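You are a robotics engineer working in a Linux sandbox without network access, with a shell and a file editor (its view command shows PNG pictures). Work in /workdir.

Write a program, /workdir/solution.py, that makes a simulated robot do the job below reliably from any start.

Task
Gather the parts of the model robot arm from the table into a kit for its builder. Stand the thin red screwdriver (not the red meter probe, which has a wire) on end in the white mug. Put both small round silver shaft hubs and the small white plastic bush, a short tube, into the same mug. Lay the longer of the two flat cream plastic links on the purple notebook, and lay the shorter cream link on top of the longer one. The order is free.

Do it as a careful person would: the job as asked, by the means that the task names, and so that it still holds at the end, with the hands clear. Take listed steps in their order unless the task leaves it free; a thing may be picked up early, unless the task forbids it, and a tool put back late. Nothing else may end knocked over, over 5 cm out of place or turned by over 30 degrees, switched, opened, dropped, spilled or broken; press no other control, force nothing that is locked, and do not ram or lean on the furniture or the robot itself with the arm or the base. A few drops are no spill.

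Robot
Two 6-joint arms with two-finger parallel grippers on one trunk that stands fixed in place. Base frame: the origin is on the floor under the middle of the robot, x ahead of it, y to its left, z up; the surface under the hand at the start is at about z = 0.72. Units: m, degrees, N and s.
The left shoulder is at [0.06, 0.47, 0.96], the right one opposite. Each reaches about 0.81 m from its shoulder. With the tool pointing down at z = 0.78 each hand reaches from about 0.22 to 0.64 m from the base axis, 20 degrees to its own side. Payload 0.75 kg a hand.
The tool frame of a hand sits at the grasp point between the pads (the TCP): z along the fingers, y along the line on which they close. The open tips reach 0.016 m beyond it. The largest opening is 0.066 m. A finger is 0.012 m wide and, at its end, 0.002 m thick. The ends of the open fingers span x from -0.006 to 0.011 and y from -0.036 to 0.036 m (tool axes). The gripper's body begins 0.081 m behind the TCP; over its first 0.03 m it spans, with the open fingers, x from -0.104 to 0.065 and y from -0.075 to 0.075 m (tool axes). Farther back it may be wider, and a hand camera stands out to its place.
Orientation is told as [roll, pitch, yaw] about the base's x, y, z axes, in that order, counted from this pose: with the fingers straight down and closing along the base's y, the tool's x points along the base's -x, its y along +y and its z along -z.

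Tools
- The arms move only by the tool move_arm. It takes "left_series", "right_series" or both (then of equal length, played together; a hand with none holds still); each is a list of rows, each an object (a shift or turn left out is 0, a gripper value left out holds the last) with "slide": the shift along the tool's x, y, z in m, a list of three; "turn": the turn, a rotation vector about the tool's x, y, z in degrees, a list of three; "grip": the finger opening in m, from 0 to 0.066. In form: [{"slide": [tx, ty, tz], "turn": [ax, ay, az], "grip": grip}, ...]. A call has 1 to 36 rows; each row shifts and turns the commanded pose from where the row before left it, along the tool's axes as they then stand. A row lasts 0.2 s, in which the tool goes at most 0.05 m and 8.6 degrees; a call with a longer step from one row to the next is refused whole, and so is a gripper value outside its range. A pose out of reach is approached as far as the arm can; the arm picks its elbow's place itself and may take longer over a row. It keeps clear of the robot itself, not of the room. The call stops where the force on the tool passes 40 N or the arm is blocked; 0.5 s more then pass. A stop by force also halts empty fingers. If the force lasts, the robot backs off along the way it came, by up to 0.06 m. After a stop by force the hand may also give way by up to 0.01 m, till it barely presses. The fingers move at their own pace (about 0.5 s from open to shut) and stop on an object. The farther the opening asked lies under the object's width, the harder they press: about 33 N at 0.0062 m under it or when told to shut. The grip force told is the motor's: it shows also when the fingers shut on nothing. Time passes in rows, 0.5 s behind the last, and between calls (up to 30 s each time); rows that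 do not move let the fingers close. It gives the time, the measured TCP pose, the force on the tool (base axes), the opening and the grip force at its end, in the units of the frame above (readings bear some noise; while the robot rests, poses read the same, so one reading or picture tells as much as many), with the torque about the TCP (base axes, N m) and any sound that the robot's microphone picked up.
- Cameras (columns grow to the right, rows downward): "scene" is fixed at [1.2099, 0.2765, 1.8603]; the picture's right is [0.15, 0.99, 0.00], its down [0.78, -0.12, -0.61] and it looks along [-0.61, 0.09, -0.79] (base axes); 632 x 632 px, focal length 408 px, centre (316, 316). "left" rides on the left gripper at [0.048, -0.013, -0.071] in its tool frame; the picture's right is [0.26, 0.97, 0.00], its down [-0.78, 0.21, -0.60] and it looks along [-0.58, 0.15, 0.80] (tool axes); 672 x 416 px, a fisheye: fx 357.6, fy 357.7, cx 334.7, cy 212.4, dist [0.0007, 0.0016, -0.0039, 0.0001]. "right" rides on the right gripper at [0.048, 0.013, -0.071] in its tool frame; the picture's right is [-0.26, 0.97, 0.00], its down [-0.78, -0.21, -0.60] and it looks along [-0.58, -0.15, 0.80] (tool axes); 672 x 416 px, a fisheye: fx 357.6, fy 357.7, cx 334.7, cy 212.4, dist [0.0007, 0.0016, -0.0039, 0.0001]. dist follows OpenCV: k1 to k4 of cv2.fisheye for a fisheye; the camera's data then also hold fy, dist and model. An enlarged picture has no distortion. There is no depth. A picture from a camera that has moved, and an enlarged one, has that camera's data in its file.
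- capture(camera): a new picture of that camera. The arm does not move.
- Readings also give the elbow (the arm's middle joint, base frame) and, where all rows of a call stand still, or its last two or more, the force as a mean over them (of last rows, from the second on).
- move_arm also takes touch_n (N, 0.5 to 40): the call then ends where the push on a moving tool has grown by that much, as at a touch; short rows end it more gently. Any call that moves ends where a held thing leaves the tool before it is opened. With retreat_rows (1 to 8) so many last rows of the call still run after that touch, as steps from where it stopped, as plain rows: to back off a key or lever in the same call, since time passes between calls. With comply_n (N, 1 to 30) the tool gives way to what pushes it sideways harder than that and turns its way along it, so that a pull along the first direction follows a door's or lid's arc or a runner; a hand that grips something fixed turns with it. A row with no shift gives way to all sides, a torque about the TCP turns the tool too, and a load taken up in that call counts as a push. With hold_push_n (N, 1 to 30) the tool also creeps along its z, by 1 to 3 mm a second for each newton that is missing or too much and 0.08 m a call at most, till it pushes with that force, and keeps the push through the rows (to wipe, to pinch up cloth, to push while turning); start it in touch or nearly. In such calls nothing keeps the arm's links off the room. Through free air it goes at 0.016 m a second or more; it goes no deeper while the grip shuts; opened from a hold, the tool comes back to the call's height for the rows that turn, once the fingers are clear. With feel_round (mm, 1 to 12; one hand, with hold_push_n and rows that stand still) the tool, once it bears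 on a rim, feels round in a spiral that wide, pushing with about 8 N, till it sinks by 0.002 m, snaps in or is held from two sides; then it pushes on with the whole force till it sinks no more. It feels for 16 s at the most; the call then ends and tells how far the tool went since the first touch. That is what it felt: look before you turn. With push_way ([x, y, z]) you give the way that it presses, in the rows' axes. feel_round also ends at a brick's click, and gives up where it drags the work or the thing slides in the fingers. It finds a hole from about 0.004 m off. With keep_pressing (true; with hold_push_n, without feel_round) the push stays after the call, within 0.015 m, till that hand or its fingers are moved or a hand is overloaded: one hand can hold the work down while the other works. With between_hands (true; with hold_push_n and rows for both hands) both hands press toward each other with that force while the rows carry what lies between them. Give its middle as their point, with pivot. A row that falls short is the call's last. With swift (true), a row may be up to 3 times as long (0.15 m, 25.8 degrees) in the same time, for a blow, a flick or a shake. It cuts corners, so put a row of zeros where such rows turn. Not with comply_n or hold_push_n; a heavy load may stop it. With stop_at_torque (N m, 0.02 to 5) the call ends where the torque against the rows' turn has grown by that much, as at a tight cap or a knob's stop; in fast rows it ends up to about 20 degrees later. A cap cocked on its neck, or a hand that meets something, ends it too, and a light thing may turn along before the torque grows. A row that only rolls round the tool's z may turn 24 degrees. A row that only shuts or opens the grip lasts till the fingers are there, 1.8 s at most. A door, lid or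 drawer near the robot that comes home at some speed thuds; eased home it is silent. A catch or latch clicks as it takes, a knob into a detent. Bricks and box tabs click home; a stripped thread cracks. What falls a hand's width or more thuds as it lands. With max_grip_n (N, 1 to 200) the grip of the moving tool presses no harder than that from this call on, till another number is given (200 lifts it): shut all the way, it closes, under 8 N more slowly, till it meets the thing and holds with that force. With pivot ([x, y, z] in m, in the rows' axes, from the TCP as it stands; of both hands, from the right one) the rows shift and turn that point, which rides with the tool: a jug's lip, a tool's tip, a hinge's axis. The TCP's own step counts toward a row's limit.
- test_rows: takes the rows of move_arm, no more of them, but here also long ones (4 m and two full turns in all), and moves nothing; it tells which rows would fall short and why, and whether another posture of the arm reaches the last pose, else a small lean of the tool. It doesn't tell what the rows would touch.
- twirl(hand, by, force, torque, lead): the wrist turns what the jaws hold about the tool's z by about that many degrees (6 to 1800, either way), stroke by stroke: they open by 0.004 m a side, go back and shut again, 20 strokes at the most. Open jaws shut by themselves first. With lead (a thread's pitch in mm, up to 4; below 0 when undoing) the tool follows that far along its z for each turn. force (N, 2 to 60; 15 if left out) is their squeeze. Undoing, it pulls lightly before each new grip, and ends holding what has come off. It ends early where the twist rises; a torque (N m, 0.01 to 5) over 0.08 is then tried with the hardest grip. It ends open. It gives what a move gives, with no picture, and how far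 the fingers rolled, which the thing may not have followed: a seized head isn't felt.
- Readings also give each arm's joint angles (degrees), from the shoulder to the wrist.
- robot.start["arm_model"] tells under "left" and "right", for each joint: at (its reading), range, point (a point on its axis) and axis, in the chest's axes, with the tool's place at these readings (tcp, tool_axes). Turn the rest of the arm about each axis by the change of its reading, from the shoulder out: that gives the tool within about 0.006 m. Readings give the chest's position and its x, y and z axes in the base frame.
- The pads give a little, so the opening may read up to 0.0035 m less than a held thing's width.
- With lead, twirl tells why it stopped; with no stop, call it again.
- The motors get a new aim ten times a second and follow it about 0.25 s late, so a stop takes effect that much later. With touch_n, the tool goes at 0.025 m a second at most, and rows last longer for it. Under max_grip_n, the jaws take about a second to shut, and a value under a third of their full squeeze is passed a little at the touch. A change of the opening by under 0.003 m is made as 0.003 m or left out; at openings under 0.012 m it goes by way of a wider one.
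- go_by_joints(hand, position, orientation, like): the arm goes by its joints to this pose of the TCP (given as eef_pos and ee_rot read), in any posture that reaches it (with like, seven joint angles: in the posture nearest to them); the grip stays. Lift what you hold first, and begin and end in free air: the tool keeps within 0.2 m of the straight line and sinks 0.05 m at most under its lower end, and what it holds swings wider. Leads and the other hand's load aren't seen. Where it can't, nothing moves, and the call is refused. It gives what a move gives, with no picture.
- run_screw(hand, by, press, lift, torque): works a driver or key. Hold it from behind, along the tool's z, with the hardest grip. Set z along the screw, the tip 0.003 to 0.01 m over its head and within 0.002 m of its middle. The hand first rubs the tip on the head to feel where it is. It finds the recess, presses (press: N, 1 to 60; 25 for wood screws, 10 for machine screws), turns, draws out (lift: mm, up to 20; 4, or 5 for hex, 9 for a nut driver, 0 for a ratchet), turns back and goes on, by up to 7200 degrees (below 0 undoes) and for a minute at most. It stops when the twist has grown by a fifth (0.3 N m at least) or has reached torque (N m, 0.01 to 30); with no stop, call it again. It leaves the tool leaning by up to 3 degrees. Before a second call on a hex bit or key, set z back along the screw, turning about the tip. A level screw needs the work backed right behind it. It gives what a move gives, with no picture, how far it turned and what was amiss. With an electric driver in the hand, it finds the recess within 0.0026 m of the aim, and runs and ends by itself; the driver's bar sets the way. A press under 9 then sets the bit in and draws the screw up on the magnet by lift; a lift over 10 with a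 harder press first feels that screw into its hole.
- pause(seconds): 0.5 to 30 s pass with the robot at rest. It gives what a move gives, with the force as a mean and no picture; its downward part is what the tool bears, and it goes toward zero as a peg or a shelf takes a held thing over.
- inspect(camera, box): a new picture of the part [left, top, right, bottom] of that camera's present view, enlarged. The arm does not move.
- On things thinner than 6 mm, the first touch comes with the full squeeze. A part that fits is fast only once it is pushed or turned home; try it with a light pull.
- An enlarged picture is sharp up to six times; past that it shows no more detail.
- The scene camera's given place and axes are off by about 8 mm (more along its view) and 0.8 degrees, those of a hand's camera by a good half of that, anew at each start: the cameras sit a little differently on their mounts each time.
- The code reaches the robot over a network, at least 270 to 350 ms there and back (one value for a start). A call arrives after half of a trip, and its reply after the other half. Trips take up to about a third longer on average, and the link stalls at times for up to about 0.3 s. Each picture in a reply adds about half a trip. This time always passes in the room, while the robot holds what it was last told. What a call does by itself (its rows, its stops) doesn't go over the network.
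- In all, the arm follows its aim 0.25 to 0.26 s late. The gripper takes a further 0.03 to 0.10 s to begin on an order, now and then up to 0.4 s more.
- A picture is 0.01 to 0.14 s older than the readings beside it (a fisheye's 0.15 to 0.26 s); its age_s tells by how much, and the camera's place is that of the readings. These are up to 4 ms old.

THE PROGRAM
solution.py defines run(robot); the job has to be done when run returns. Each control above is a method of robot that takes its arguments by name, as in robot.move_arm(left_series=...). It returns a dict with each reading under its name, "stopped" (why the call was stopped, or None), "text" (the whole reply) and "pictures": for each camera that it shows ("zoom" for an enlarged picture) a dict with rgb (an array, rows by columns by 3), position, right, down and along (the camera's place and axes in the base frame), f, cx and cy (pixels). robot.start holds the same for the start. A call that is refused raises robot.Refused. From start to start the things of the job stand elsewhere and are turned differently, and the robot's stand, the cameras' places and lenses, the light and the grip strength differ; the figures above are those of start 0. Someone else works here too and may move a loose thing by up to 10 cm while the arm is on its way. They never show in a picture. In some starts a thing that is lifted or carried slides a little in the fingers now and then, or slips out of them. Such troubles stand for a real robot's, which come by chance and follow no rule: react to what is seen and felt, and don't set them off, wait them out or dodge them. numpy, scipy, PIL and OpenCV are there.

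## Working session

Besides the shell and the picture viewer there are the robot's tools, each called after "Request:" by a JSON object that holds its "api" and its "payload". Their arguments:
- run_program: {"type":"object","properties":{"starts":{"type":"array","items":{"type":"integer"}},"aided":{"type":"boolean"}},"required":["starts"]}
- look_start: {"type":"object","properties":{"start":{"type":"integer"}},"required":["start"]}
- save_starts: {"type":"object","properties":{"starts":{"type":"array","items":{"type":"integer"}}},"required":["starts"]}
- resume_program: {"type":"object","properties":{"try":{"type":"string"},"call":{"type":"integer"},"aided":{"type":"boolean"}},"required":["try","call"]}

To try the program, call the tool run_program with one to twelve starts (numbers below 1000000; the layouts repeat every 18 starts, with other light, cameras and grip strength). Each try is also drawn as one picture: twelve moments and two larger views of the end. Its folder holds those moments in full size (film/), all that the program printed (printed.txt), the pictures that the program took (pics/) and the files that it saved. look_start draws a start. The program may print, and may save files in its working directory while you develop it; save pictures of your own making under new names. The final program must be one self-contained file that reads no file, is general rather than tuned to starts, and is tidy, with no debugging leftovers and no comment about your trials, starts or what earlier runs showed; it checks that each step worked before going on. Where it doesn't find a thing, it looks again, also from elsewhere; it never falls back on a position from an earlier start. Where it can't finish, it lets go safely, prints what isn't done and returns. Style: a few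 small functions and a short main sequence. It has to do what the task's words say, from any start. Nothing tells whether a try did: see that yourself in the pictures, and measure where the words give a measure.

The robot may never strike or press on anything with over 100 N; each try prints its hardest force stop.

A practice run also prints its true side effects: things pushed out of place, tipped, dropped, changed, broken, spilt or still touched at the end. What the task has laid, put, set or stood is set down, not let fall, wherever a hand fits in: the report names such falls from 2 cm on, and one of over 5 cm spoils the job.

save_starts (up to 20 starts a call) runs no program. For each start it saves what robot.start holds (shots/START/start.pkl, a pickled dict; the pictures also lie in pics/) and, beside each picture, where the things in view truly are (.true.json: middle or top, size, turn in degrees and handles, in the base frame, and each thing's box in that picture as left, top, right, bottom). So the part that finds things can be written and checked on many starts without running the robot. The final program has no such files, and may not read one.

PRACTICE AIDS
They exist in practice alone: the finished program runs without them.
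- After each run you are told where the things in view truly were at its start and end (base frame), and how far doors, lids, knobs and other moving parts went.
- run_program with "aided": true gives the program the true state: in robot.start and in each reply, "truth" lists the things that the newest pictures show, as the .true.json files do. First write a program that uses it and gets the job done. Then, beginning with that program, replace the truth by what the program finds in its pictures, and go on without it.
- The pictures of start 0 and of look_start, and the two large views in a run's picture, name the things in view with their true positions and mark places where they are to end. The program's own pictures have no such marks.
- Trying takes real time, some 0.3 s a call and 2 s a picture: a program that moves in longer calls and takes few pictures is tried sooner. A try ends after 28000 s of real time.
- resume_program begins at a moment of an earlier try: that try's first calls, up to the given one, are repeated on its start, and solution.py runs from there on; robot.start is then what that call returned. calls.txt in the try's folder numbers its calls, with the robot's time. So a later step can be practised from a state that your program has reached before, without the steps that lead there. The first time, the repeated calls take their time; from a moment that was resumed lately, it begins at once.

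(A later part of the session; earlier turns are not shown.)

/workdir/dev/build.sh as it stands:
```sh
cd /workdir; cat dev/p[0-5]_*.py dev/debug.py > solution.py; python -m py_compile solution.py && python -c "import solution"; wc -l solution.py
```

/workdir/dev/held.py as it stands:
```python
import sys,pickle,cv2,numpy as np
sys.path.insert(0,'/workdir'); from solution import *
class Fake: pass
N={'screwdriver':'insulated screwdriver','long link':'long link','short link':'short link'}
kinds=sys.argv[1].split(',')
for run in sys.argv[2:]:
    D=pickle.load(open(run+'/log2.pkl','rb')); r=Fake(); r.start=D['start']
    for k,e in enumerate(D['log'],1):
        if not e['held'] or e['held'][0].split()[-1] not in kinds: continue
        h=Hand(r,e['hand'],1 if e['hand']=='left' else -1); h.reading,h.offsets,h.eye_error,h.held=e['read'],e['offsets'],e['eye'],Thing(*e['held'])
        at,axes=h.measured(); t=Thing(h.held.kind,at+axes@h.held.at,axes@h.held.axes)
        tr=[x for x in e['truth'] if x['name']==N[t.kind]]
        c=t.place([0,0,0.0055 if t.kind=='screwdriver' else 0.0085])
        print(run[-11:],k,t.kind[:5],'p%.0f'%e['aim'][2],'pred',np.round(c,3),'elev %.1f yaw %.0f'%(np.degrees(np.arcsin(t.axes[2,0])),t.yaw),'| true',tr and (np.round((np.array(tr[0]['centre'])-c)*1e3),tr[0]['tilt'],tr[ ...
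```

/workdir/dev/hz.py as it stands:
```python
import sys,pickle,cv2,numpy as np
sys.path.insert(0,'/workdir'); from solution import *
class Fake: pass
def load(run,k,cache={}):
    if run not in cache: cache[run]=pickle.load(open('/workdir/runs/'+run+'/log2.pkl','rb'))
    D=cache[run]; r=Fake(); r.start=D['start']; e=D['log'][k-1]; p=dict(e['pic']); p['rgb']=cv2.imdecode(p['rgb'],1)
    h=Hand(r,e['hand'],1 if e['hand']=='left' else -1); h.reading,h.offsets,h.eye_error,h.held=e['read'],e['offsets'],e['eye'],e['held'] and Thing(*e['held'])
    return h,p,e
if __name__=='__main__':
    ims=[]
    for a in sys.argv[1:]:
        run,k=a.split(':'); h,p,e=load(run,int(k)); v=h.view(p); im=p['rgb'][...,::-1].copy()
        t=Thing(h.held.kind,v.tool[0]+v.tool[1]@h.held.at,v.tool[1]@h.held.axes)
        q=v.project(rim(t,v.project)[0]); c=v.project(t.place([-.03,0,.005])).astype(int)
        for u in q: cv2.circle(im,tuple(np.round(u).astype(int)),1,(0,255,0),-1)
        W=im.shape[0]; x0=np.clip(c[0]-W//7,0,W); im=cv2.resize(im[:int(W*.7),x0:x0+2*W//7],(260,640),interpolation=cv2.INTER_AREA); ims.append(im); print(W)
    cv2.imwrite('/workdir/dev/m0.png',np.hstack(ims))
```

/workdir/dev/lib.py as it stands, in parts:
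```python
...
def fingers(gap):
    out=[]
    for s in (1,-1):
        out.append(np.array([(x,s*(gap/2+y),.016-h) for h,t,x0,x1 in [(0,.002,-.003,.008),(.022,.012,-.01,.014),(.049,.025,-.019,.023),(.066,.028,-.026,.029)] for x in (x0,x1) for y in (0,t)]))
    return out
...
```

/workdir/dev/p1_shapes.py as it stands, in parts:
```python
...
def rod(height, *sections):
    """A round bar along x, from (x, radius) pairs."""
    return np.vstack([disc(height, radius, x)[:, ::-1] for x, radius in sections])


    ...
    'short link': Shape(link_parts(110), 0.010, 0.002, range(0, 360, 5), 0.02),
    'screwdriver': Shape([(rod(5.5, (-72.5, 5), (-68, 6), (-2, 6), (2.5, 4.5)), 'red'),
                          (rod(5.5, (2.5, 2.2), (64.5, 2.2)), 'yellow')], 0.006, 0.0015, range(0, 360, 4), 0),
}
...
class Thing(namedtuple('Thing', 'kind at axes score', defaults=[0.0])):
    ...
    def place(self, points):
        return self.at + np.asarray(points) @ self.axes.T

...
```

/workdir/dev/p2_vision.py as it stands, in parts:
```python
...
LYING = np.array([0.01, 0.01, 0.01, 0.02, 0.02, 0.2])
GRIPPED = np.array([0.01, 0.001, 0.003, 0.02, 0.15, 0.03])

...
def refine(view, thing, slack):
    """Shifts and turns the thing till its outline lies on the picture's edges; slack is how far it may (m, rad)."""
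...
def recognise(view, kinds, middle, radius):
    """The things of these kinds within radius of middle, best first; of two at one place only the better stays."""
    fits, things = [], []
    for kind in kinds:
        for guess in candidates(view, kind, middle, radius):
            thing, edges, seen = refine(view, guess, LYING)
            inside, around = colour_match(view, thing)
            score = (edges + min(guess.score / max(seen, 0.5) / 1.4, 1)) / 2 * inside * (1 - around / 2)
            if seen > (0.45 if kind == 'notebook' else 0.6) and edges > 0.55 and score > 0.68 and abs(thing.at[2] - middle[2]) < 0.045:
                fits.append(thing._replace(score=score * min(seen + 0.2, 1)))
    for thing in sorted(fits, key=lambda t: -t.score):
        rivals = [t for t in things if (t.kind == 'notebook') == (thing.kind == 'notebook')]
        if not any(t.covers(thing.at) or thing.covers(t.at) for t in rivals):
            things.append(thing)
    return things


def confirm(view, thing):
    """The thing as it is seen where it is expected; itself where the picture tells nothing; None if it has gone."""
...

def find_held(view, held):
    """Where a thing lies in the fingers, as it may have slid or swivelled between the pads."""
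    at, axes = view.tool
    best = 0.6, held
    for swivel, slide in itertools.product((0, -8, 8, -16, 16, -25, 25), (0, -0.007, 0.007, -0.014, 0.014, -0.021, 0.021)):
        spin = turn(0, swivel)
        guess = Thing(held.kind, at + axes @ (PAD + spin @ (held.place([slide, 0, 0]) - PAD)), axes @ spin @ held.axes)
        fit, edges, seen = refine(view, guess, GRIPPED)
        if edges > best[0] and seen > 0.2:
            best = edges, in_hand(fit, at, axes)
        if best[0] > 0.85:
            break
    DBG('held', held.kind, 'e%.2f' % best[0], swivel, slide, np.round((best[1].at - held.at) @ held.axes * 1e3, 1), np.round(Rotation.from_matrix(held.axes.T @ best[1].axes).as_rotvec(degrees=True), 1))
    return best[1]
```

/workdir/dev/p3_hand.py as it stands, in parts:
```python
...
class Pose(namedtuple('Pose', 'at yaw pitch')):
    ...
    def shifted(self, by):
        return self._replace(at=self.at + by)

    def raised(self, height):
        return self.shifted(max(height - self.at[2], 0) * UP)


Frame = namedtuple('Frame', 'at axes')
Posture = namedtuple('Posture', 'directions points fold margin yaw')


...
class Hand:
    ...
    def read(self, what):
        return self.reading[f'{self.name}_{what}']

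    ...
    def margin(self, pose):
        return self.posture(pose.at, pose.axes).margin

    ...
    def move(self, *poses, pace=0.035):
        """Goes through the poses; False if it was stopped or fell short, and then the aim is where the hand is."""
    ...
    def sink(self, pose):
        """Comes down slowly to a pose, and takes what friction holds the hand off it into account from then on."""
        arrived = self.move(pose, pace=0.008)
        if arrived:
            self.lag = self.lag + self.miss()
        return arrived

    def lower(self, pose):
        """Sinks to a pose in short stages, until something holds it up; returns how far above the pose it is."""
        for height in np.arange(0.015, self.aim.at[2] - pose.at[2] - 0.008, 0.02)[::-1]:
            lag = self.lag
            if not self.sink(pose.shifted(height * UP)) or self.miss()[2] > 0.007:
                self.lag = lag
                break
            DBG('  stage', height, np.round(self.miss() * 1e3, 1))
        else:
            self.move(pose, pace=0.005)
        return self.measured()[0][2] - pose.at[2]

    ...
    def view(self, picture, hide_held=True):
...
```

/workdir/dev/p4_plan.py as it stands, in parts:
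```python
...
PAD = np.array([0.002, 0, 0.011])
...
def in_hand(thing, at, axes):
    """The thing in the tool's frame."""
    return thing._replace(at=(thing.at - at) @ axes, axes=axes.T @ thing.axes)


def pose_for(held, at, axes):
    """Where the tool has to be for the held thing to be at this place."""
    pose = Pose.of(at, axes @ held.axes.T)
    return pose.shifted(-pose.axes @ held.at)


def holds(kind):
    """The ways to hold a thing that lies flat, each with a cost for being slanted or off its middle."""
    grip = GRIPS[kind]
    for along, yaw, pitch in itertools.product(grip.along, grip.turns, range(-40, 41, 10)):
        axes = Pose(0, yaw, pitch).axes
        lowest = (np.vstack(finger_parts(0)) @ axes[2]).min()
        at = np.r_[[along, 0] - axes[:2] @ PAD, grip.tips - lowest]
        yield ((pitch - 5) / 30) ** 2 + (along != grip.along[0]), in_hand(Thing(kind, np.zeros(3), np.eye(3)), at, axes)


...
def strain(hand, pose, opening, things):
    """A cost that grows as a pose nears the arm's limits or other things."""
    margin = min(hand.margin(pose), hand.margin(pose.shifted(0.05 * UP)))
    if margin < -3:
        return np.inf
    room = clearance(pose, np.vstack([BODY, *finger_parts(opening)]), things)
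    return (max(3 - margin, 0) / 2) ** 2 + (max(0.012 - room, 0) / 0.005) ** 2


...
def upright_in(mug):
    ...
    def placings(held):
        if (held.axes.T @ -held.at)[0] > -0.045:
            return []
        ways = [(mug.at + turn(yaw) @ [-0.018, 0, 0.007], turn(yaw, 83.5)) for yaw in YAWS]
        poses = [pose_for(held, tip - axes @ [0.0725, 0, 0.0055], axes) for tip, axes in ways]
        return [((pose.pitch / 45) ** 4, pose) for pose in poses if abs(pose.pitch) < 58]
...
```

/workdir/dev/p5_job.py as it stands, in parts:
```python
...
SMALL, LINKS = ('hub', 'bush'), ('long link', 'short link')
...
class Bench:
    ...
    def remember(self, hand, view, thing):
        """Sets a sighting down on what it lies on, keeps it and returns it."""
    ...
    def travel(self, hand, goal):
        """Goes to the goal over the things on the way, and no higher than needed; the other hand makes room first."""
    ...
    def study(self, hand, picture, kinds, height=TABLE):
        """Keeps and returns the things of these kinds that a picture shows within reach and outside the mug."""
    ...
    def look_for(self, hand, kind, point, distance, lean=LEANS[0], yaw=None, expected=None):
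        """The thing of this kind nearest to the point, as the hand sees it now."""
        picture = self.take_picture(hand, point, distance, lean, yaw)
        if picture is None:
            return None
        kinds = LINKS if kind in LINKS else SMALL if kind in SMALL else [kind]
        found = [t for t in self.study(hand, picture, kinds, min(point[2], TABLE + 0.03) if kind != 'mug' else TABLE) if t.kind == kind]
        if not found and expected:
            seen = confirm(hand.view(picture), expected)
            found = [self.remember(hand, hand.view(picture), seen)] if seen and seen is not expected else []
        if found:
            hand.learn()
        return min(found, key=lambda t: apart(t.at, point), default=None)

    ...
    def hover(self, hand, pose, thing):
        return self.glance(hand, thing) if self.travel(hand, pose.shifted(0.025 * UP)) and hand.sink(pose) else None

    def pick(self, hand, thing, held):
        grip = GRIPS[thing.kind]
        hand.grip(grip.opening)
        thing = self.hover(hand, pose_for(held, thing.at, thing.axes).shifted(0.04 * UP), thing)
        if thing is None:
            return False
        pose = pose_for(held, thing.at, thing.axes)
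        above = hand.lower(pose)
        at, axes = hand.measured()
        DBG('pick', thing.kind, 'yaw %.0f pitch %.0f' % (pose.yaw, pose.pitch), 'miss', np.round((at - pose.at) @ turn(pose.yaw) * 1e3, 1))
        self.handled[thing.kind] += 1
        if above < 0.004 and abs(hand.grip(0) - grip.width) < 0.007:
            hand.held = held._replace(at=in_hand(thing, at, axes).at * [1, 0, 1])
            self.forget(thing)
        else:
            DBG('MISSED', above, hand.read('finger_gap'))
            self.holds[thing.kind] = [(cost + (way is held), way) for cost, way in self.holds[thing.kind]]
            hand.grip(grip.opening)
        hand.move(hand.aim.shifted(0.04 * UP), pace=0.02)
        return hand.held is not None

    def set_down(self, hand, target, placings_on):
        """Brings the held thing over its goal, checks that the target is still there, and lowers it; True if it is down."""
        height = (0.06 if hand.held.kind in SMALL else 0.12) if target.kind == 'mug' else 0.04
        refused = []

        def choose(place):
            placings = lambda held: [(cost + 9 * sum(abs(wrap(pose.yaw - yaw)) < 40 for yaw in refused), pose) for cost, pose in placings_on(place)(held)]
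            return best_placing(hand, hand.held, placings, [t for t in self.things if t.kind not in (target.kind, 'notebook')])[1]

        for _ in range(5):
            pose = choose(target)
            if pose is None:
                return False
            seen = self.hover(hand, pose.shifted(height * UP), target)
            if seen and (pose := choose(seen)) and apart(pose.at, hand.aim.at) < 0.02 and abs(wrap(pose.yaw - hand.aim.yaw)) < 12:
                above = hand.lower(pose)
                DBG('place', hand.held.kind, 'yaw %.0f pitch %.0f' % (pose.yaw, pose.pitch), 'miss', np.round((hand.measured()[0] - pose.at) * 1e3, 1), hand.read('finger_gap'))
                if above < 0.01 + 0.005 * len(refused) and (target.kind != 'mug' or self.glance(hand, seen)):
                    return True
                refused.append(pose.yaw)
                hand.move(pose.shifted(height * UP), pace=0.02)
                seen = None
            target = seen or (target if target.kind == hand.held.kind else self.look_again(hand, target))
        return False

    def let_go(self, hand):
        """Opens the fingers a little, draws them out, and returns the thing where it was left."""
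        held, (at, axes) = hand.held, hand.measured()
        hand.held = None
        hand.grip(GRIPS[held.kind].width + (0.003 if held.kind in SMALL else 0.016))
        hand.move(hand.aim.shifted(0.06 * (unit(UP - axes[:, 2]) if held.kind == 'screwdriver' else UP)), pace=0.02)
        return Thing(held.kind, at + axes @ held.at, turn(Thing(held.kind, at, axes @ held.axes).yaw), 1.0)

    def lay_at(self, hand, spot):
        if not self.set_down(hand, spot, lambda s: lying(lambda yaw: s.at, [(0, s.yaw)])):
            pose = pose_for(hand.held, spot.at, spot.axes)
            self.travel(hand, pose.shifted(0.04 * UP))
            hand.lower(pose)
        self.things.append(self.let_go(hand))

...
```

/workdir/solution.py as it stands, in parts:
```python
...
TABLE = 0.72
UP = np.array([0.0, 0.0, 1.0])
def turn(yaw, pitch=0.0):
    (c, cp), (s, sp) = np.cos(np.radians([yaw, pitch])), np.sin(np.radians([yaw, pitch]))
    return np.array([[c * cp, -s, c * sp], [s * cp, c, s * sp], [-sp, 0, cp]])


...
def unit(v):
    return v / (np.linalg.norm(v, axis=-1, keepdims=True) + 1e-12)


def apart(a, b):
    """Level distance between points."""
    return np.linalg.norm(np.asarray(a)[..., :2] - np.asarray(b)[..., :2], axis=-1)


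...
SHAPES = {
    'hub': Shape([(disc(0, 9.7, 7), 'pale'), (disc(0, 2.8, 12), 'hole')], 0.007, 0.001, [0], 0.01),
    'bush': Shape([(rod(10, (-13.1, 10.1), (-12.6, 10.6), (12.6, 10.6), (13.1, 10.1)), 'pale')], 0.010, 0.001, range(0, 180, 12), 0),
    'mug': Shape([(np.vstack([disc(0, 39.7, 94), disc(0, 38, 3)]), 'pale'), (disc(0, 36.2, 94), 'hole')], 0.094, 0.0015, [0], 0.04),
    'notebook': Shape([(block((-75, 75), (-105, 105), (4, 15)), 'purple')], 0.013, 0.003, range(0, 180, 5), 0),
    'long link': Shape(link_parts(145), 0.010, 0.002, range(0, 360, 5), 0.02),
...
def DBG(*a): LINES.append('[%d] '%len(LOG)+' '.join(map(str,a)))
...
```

View /workdir/dev/m0.png

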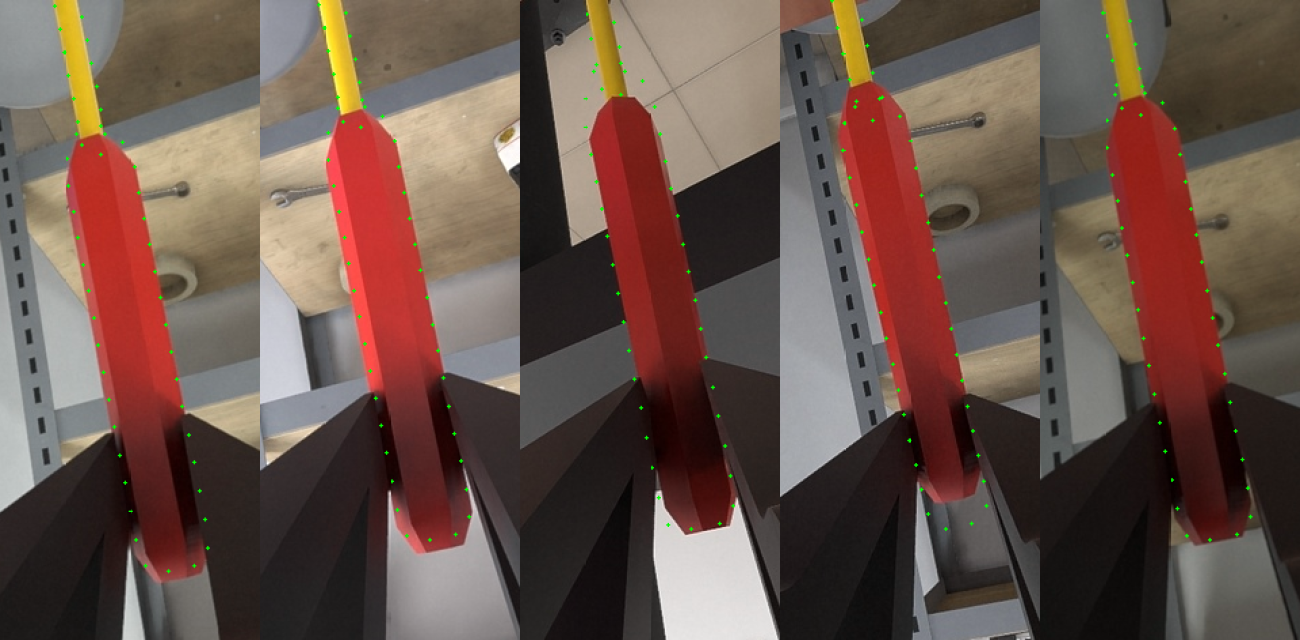

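```bash
cd /workdir; python dev/held.py link runs/008* runs/010* | cut -c1-150; python dev/held.py link,screwdriver runs/009_start19 | cut -c1-150 | head -12
```

```text
008_start18 24 long  p30 pred [ 0.495 -0.019  0.781] elev -1.2 yaw -82 | true (array([ 5., -0., -0.]), 1, -81.0, [0.77, 0.791])
008_start18 28 short p20 pred [0.493 0.012 0.804] elev -0.2 yaw -81 | true (array([ 5.,  0., -1.]), 1, -81.0, [0.794, 0.812])
010_start19 31 long  p30 pred [ 0.523 -0.064  0.788] elev -0.2 yaw -166 | true (array([ 2., -1., -0.]), 1, -166.0, [0.778, 0.799])
010_start19 36 short p-0 pred [0.324 0.004 0.766] elev -0.5 yaw -90 | true (array([ 5., -1., -1.]), 1, -90.0, [0.756, 0.775])
010_start19 40 short p30 pred [ 0.554 -0.065  0.801] elev 0.1 yaw -165 | true (array([-4., -3.,  1.]), 1, -165.0, [0.793, 0.812])
010_start21 30 long  p-0 pred [0.32  0.003 0.766] elev 0.7 yaw 90 | true (array([ 2., -1., -1.]), 1, 90.0, [0.755, 0.775])
010_start21 34 long  p-0 pred [ 0.497 -0.135  0.782] elev -0.2 yaw 88 | true (array([-1.,  2., -0.]), 3, 90.0, [0.77, 0.793])
010_start21 35 long  p15 pred [ 0.334 -0.091  0.928] elev -19.1 yaw 91 | true (array([-1.,  1.,  2.]), 19, 91.0, [0.898, 0.963])
010_start21 36 long  p-2 pred [ 0.502 -0.135  0.784] elev -0.0 yaw 88 | true (array([-1.,  1.,  2.]), 1, 88.0, [0.777, 0.795])
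010_start21 42 short p40 pred [ 0.501 -0.169  0.807] elev 0.9 yaw 101 | true (array([ 1., -0., -5.]), 4, 99.0, [0.789, 0.814])
010_start24 31 long  p30 pred [ 0.445 -0.137  0.784] elev 0.3 yaw 127 | true (array([ 5.,  1., -0.]), 1, 126.0, [0.774, 0.794])
010_start24 36 short p-0 pred [0.38  0.033 0.768] elev -0.2 yaw 30 | true (array([1., 4., 0.]), 1, 29.0, [0.758, 0.778])
010_start24 40 short p10 pred [ 0.465 -0.165  0.803] elev 0.6 yaw 127 | true (array([3., 2., 1.]), 1, 126.0, [0.794, 0.813])
010_start25 36 long  p-40 pred [ 0.553 -0.026  0.781] elev -0.3 yaw -56 | true (array([-1., -2., -1.]), 2, -56.0, [0.771, 0.79])
010_start25 42 short p30 pred [0.527 0.008 0.805] elev 0.2 yaw -57 | true (array([-1., -2., -2.]), 1, -57.0, [0.794, 0.812])
010_start25 46 long  p30 pred [0.419 0.094 0.763] elev 0.1 yaw 31 | true (array([ 130., -124.,  -19.]), 1, -56.0, [0.734, 0.754])
010_start25 57 short p30 pred [0.528 0.004 0.805] elev 0.4 yaw -57 | true (array([-0., -4., -0.]), 0, -56.0, [0.796, 0.814])
010_start25 61 long  p30 pred [0.419 0.09  0.765] elev -0.1 yaw 30 | true (array([ 130., -120.,  -21.]), 1, -57.0, [0.734, 0.754])
010_start25 72 short p30 pred [0.527 0.009 0.803] elev 0.1 yaw -58 | true (array([-1., -3., -1.]), 1, -58.0, [0.792, 0.811])
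010_start25 103 short p40 pred [0.541 0.021 0.804] elev 0.6 yaw 29 | true (array([-13.,   0.,  -2.]), 175, 29.0, [0.788, 0.816])
010_start25 104 short p45 pred [0.54  0.013 0.794] elev -0.7 yaw 13 | true (array([-14.,  -1.,  -4.]), 178, 14.0, [0.78, 0.8])
009_start19 26 long  p20 pred [ 0.508 -0.075  0.792] elev 0.3 yaw -166 | true (array([3., 1., 1.]), 1, -166.0, [0.783, 0.803])
009_start19 27 long  p15 pred [ 0.351 -0.129  0.94 ] elev 1.7 yaw 120 | true (array([-4., -3., -1.]), 2, 120.0, [0.928, 0.951])
009_start19 28 long  p18 pred [ 0.516 -0.08   0.783] elev 0.1 yaw 179 | true (array([ 1., -2., -2.]), 1, 180.0, [0.771, 0.791])
009_start19 29 long  p15 pred [ 0.358 -0.13   0.947] elev 2.4 yaw 120 | true (array([-5., -1., -0.]), 3, 120.0, [0.935, 0.959])
009_start19 30 long  p18 pred [ 0.521 -0.077  0.796] elev -0.4 yaw -120 | true (array([-5., -1., -2.]), 1, -120.0, [0.784, 0.804])
009_start19 39 short p40 pred [ 0.53  -0.032  0.811] elev 0.2 yaw 150 | true (array([ 8., -4., -2.]), 0, 150.0, [0.8, 0.817])
009_start19 40 short p20 pred [0.442 0.016 0.86 ] elev 20.0 yaw -165 | true (array([ 2., -2., -1.]), 20, -164.0, [0.832, 0.886])
009_start19 281 screw p-0 pred [0.317 0.002 0.765] elev 0.9 yaw 90 | true (array([ 3., -3., -1.]), 2, 0.0, [0.756, 0.771])
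009_start19 282 screw p-2 pred [ 0.319 -0.002  0.773] elev -0.1 yaw 90 | true (array([ 4., -2., -0.]), 3, 0.0, [0.764, 0.782])
```

```bash
cd /workdir; python - <<'E'
def sub(p,*pairs):
    s=open(p).read()
    for a,b in pairs:
        assert a in s,(p,a)
        s=s.replace(a,b)
    open(p,'w').write(s)
sub('dev/p1_shapes.py',("rod(5.5, (-72.5, 5), (-68, 6), (-2, 6), (2.5, 4.5))","rod(5.5, (-73, 4), (-68.5, 5.8), (-5, 5.8), (2, 2.8))"),("rod(5.5, (2.5, 2.2), (64.5, 2.2))","rod(5.5, (2, 1.9), (64.5, 1.9))"))
s=open('dev/p2_vision.py').read()
a=s.index('def find_held'); 
s=s[:a]+'''def find_held(view, held):
    """Where a thing lies in the fingers, as it may have slid or swivelled between the pads."""
    at, axes = view.tool
    best = 0.6, held
    for swivel, slide in itertools.product((0, -8, 8, -16, 16, -25, 25), (0, -0.007, 0.007, -0.014, 0.014, -0.021, 0.021)):
        spin, unlikely = turn(0, swivel), abs(swivel) / 150 + abs(slide) * 2
        if best[0] < min(1 - unlikely, 0.85):
            guess = Thing(held.kind, at + axes @ (PAD + spin @ (held.place([slide, 0, 0]) - PAD)), axes @ spin @ held.axes)
            fit, edges, seen = refine(view, guess, GRIPPED)
            if edges - unlikely > best[0] and seen > 0.2:
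                best = edges - unlikely, in_hand(fit, at, axes)
    DBG('held', held.kind, 'e%.2f' % best[0], np.round((best[1].at - held.at) @ held.axes * 1e3, 1), np.round(Rotation.from_matrix(held.axes.T @ best[1].axes).as_rotvec(degrees=True), 1))
    return best[1]
'''
open('dev/p2_vision.py','w').write(s)
sub('dev/p2_vision.py',("GRIPPED = np.array([0.01, 0.001, 0.003, 0.02, 0.15, 0.03])","GRIPPED = np.array([0.01, 0.002, 0.002, 0.02, 0.02, 0.04])"),
("            if seen > (0.45 if kind == 'notebook' else 0.6) and edges > 0.55 and score > 0.68 and abs(thing.at[2] - middle[2]) < 0.045:",
 "            likely = -0.04 < thing.at[2] - TABLE < (0.027 if kind == 'long link' else 0.05)\n            if seen > (0.45 if kind == 'notebook' else 0.6) and edges > 0.55 and score > 0.68 and likely:"))
sub('dev/p3_hand.py',('''        return self.shifted(max(height - self.at[2], 0) * UP)
''','''        return self.shifted(max(height - self.at[2], 0) * UP)

    def backed(self, height):
        """The pose so much higher on the way in, which slants a little with the fingers."""
        return self.shifted(height * (UP - 0.3 * self.axes[:, 2] * [1, 1, 0]))
'''),("self.sink(pose.shifted(height * UP))","self.sink(pose.backed(height))"))
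sub('dev/p4_plan.py',("turn(yaw) @ [-0.018, 0, 0.007]","turn(yaw) @ [-0.016, 0, 0.005]"),("hand.margin(pose.shifted(0.05 * UP))","hand.margin(pose.backed(0.05))"),
("yield ((pitch - 5) / 30) ** 2 +","yield ((pitch - 5) / (30 if pitch > 0 else 22)) ** 2 +"))
sub('dev/p5_job.py',("self.travel(hand, pose.shifted(0.025 * UP))","self.travel(hand, pose.backed(0.025))"),
("pose_for(held, thing.at, thing.axes).shifted(0.04 * UP)","pose_for(held, thing.at, thing.axes).backed(0.04)"),
("hand.move(hand.aim.shifted(0.04 * UP), pace=0.02)","hand.move(hand.aim.backed(0.04), pace=0.02)"),
("seen = self.hover(hand, pose.shifted(height * UP), target)","seen = self.hover(hand, pose.backed(height), target)"),
("apart(pose.at, hand.aim.at) < 0.02","apart(pose.backed(height).at, hand.aim.at) < 0.02"),
("hand.move(pose.shifted(height * UP), pace=0.02)","hand.move(pose.backed(height), pace=0.02)"),
("hand.move(hand.aim.shifted(0.06 * (unit(UP - axes[:, 2]) if held.kind == 'screwdriver' else UP)), pace=0.02)","hand.move(hand.aim.backed(0.06), pace=0.02)"),
("self.travel(hand, pose.shifted(0.04 * UP))","self.travel(hand, pose.backed(0.04))"),
('''        kinds = LINKS if kind in LINKS else SMALL if kind in SMALL else [kind]
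        found = [t for t in self.study(hand, picture, kinds, min(point[2], TABLE + 0.03) if kind != 'mug' else TABLE) if t.kind == kind]
        if not found and expected:
            seen = confirm(hand.view(picture), expected)
            found = [self.remember(hand, hand.view(picture), seen)] if seen and seen is not expected else []
''','''        seen = expected and confirm(hand.view(picture), expected)
        if seen and seen is not expected and seen.score > 0.85:
            found = [self.remember(hand, hand.view(picture), seen)]
        else:
            kinds = LINKS if kind in LINKS else SMALL if kind in SMALL else [kind]
            found = [t for t in self.study(hand, picture, kinds, min(point[2], TABLE + 0.03) if kind != 'mug' else TABLE) if t.kind == kind]
'''))
E
sh dev/build.sh; cat > dev/fh.py <<'E'
import sys; sys.path.insert(0,'/workdir/dev')
from hz import *
import solution as S
for a in sys.argv[1:]:
    run,k=a.split(':'); h,p,e=load(run,int(k)); find_held(h.view(p,False),h.held); print(a,S.LINES[-1])
E
python dev/fh.py 010_start19:{44,48,50,52,53,31,40} 010_start24:{44,48,50,51} 010_start21:{46,51,52,42,34} 010_start25:{189,193,195,36} 008_start18:33
```

```text
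1022 solution.py
010_start19:44 [0] held screwdriver e0.94 [1.  0.3 1.7] [0.1 0.9 0.2]
010_start19:48 [0] held screwdriver e0.91 [-3.6 -0.9  5.5] [-0.   1.5  0.4]
010_start19:50 [0] held screwdriver e0.93 [ 0.1 -0.4  2.4] [0.  0.3 0.1]
010_start19:52 [0] held screwdriver e0.93 [11.4  0.4 -3.3] [ 0.1 -1.5 -0.2]
010_start19:53 [0] held screwdriver e0.93 [ 4.6 -0.2  1.6] [-0.  -0.5 -0.1]
010_start19:31 [0] held long link e0.96 [-7.4 -0.2  0.7] [ 0.1  2.  -0.3]
010_start19:40 [0] held short link e0.97 [-1.5 -0.1  0.9] [0.2 1.9 0.4]
010_start24:44 [0] held screwdriver e1.00 [-0.6  0.2  5.8] [0.  1.1 0.7]
010_start24:48 [0] held screwdriver e0.90 [-5.6 -0.5  7.7] [-0.1  0.6  0.3]
010_start24:50 [0] held screwdriver e0.94 [-0.9 -0.4  3.4] [ 0.   0.1 -0.2]
010_start24:51 [0] held screwdriver e0.86 [ 2.7  1.3 -3.2] [ 0.  -2.4  0.4]
010_start21:46 [0] held screwdriver e0.86 [1.3 0.3 4.5] [0.  0.5 0.2]
010_start21:51 [0] held screwdriver e0.83 [-2.8 -0.1  0.6] [0.1 0.5 0.4]
010_start21:52 [0] held screwdriver e0.93 [ 6.2  0.3 -5.9] [-0.1  0.2 -1. ]
010_start21:42 [0] held short link e0.97 [-2.1 -0.7 -5.5] [-0.8  4.  -1.4]
010_start21:34 [0] held long link e0.97 [ 0.8  0.5 -3. ] [0.2 2.3 1.9]
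010_start25:189 [0] held screwdriver e0.94 [1.2 0.  0.1] [-0.  -0.8 -0.2]
010_start25:193 [0] held screwdriver e0.94 [ 0.8 -0.5  5.5] [0.  0.5 0.1]
010_start25:195 [0] held screwdriver e0.86 [ 2.6 -0.2  3.1] [ 0.  -0.4  0.1]
010_start25:36 [0] held long link e0.76 [ 0.   0.3 -1.1] [0.5 0.3 0.1]
008_start18:33 [0] held screwdriver e0.82 [-9.6 -1.   5.9] [ 0.2  0.9 -0.3]
```

```bash
cd /workdir; cat > dev/fh2.py <<'E'
import sys; sys.path.insert(0,'/workdir/dev')
from hz import *
import solution as S
L=[load(*((a.split(':')[0],int(a.split(':')[1])))) for a in '010_start19:44 010_start19:48 010_start24:44 010_start24:48 010_start21:46 010_start21:51 010_start25:189 010_start25:193 008_start18:33'.split()]
S.GRIPPED[4]=0.15
for r,q,tp in [(6,1.9,-5),(6.3,1.9,-5),(6.3,2.1,-5),(6.5,2.1,-5),(6.5,1.9,-5),(6.3,2.1,-3),(6.7,2.1,-5)]:
    S.SHAPES['screwdriver']=S.SHAPES['screwdriver']._replace(parts=[(rod(6,(-72.5,4.3),(-68,r),(tp,r),(2,3)),'red'),(rod(6,(2,q),(64.5,q)),'yellow')])
    R=[]
    for h,p,e in L:
        f=find_held(h.view(p,False),h.held); g=np.array([-.055,0,.006])
        R.append(np.r_[(f.place(g)-h.held.place(g))@h.held.axes*1e3,Rotation.from_matrix(h.held.axes.T@f.axes).as_rotvec(degrees=True)[1],float(S.LINES[-1].split(' e')[1][:4])])
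    R=np.array(R); print(r,q,tp,'mean',np.round(R.mean(0),2),'sd',np.round(R.std(0),1),np.round(R[:,3]))
E
python dev/fh2.py
```

```text
6 1.9 -5 mean [ 0.69 -0.45  2.96  3.14  0.95] sd [1.2 0.7 4.4 4.9 0. ] [ 0.  7.  4.  9. -5.  5. -5.  5.  7.]
6.3 1.9 -5 mean [ 1.17  0.3  -1.25  0.56  0.93] sd [1.5 0.6 3.9 3.9 0. ] [-3.  2.  1.  3.  3. -1. -7. -1.  7.]
6.3 2.1 -5 mean [ 0.97  0.08 -0.99  1.75  0.92] sd [3.  0.8 4.4 5.  0. ] [-3.  6.  1.  5. -1.  1. -7.  4. 11.]
6.5 2.1 -5 mean [ 2.82  0.67 -4.22 -0.49  0.93] sd [2.5 0.7 4.3 5.4 0. ] [-9.  3. -0.  1.  6. -4. -8. -2.  8.]
6.5 1.9 -5 mean [ 2.17  0.7  -5.24 -2.62  0.94] sd [2.  0.8 3.6 3.6 0. ] [-9.  1. -0.  2. -3. -4. -8. -2. -0.]
6.3 2.1 -3 mean [ 0.79  0.1  -1.    1.46  0.92] sd [1.6 0.7 3.6 4.6 0. ] [-3.  8.  2.  0. -0.  5. -7.  1.  7.]
6.7 2.1 -5 mean [ 3.14  1.07 -7.72 -3.44  0.94] sd [2.5 0.9 3.8 4.8 0. ] [-11.   2.  -6.  -0.   5.  -5.  -9.  -5.  -1.]
```

```bash
cd /workdir; python - <<'E'
s=open('dev/p1_shapes.py').read()
s=s.replace("rod(5.5, (-73, 4), (-68.5, 5.8), (-5, 5.8), (2, 2.8))","rod(6, (-72.5, 4.3), (-68, 6.2), (-5, 6.2), (2, 3))").replace("rod(5.5, (2, 1.9), (64.5, 1.9))","rod(6, (2, 1.9), (64.5, 1.9))")
open('dev/p1_shapes.py','w').write(s)
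s=open('dev/p4_plan.py').read(); s=s.replace("[0.0725, 0, 0.0055]","[0.0725, 0, 0.006]"); open('dev/p4_plan.py','w').write(s)
s=open('dev/p2_vision.py').read(); s=s.replace("[0.01, 0.002, 0.002, 0.02, 0.02, 0.04]","[0.01, 0.002, 0.001, 0.02, 0.02, 0.04]"); open('dev/p2_vision.py','w').write(s)
E
sh dev/build.sh; python dev/fh.py 010_start19:{44,48,31} 010_start24:{44,48} 010_start21:{46,51,42} 010_start25:{189,193} 008_start18:33
```

```text
1022 solution.py
010_start19:44 [0] held screwdriver e0.94 [ 1.2  0.8 -1.8] [-0.  -0.9 -0.2]
010_start19:48 [0] held screwdriver e0.97 [0.3 0.1 0.1] [-0.   0.6  0.2]
010_start19:31 [0] held long link e0.96 [-7.4 -0.2  0.7] [ 0.2  2.  -0.3]
010_start24:44 [0] held screwdriver e0.94 [-0.8  1.1  0.2] [-0.   0.8  0.6]
010_start24:48 [0] held screwdriver e0.97 [-1.2  0.1  1.1] [0.  1.6 0.2]
010_start21:46 [0] held screwdriver e0.86 [ 0.7 -0.3  0.1] [0.1 0.2 0.3]
010_start21:51 [0] held screwdriver e0.90 [-0.6  0.2 -3. ] [ 0.1 -0.   0.1]
010_start21:42 [0] held short link e0.99 [-2.1 -0.7 -5.5] [-1.   4.1 -1.3]
010_start25:189 [0] held screwdriver e1.00 [ 1.   0.4 -0.7] [-0.1 -5.3 -0.4]
010_start25:193 [0] held screwdriver e0.97 [ 4.1  0.1 -0.4] [-0.  -0.1  0.1]
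008_start18:33 [0] held screwdriver e0.88 [-0.2 -0.2  0.3] [ 0.1  0.4 -0.2]
```

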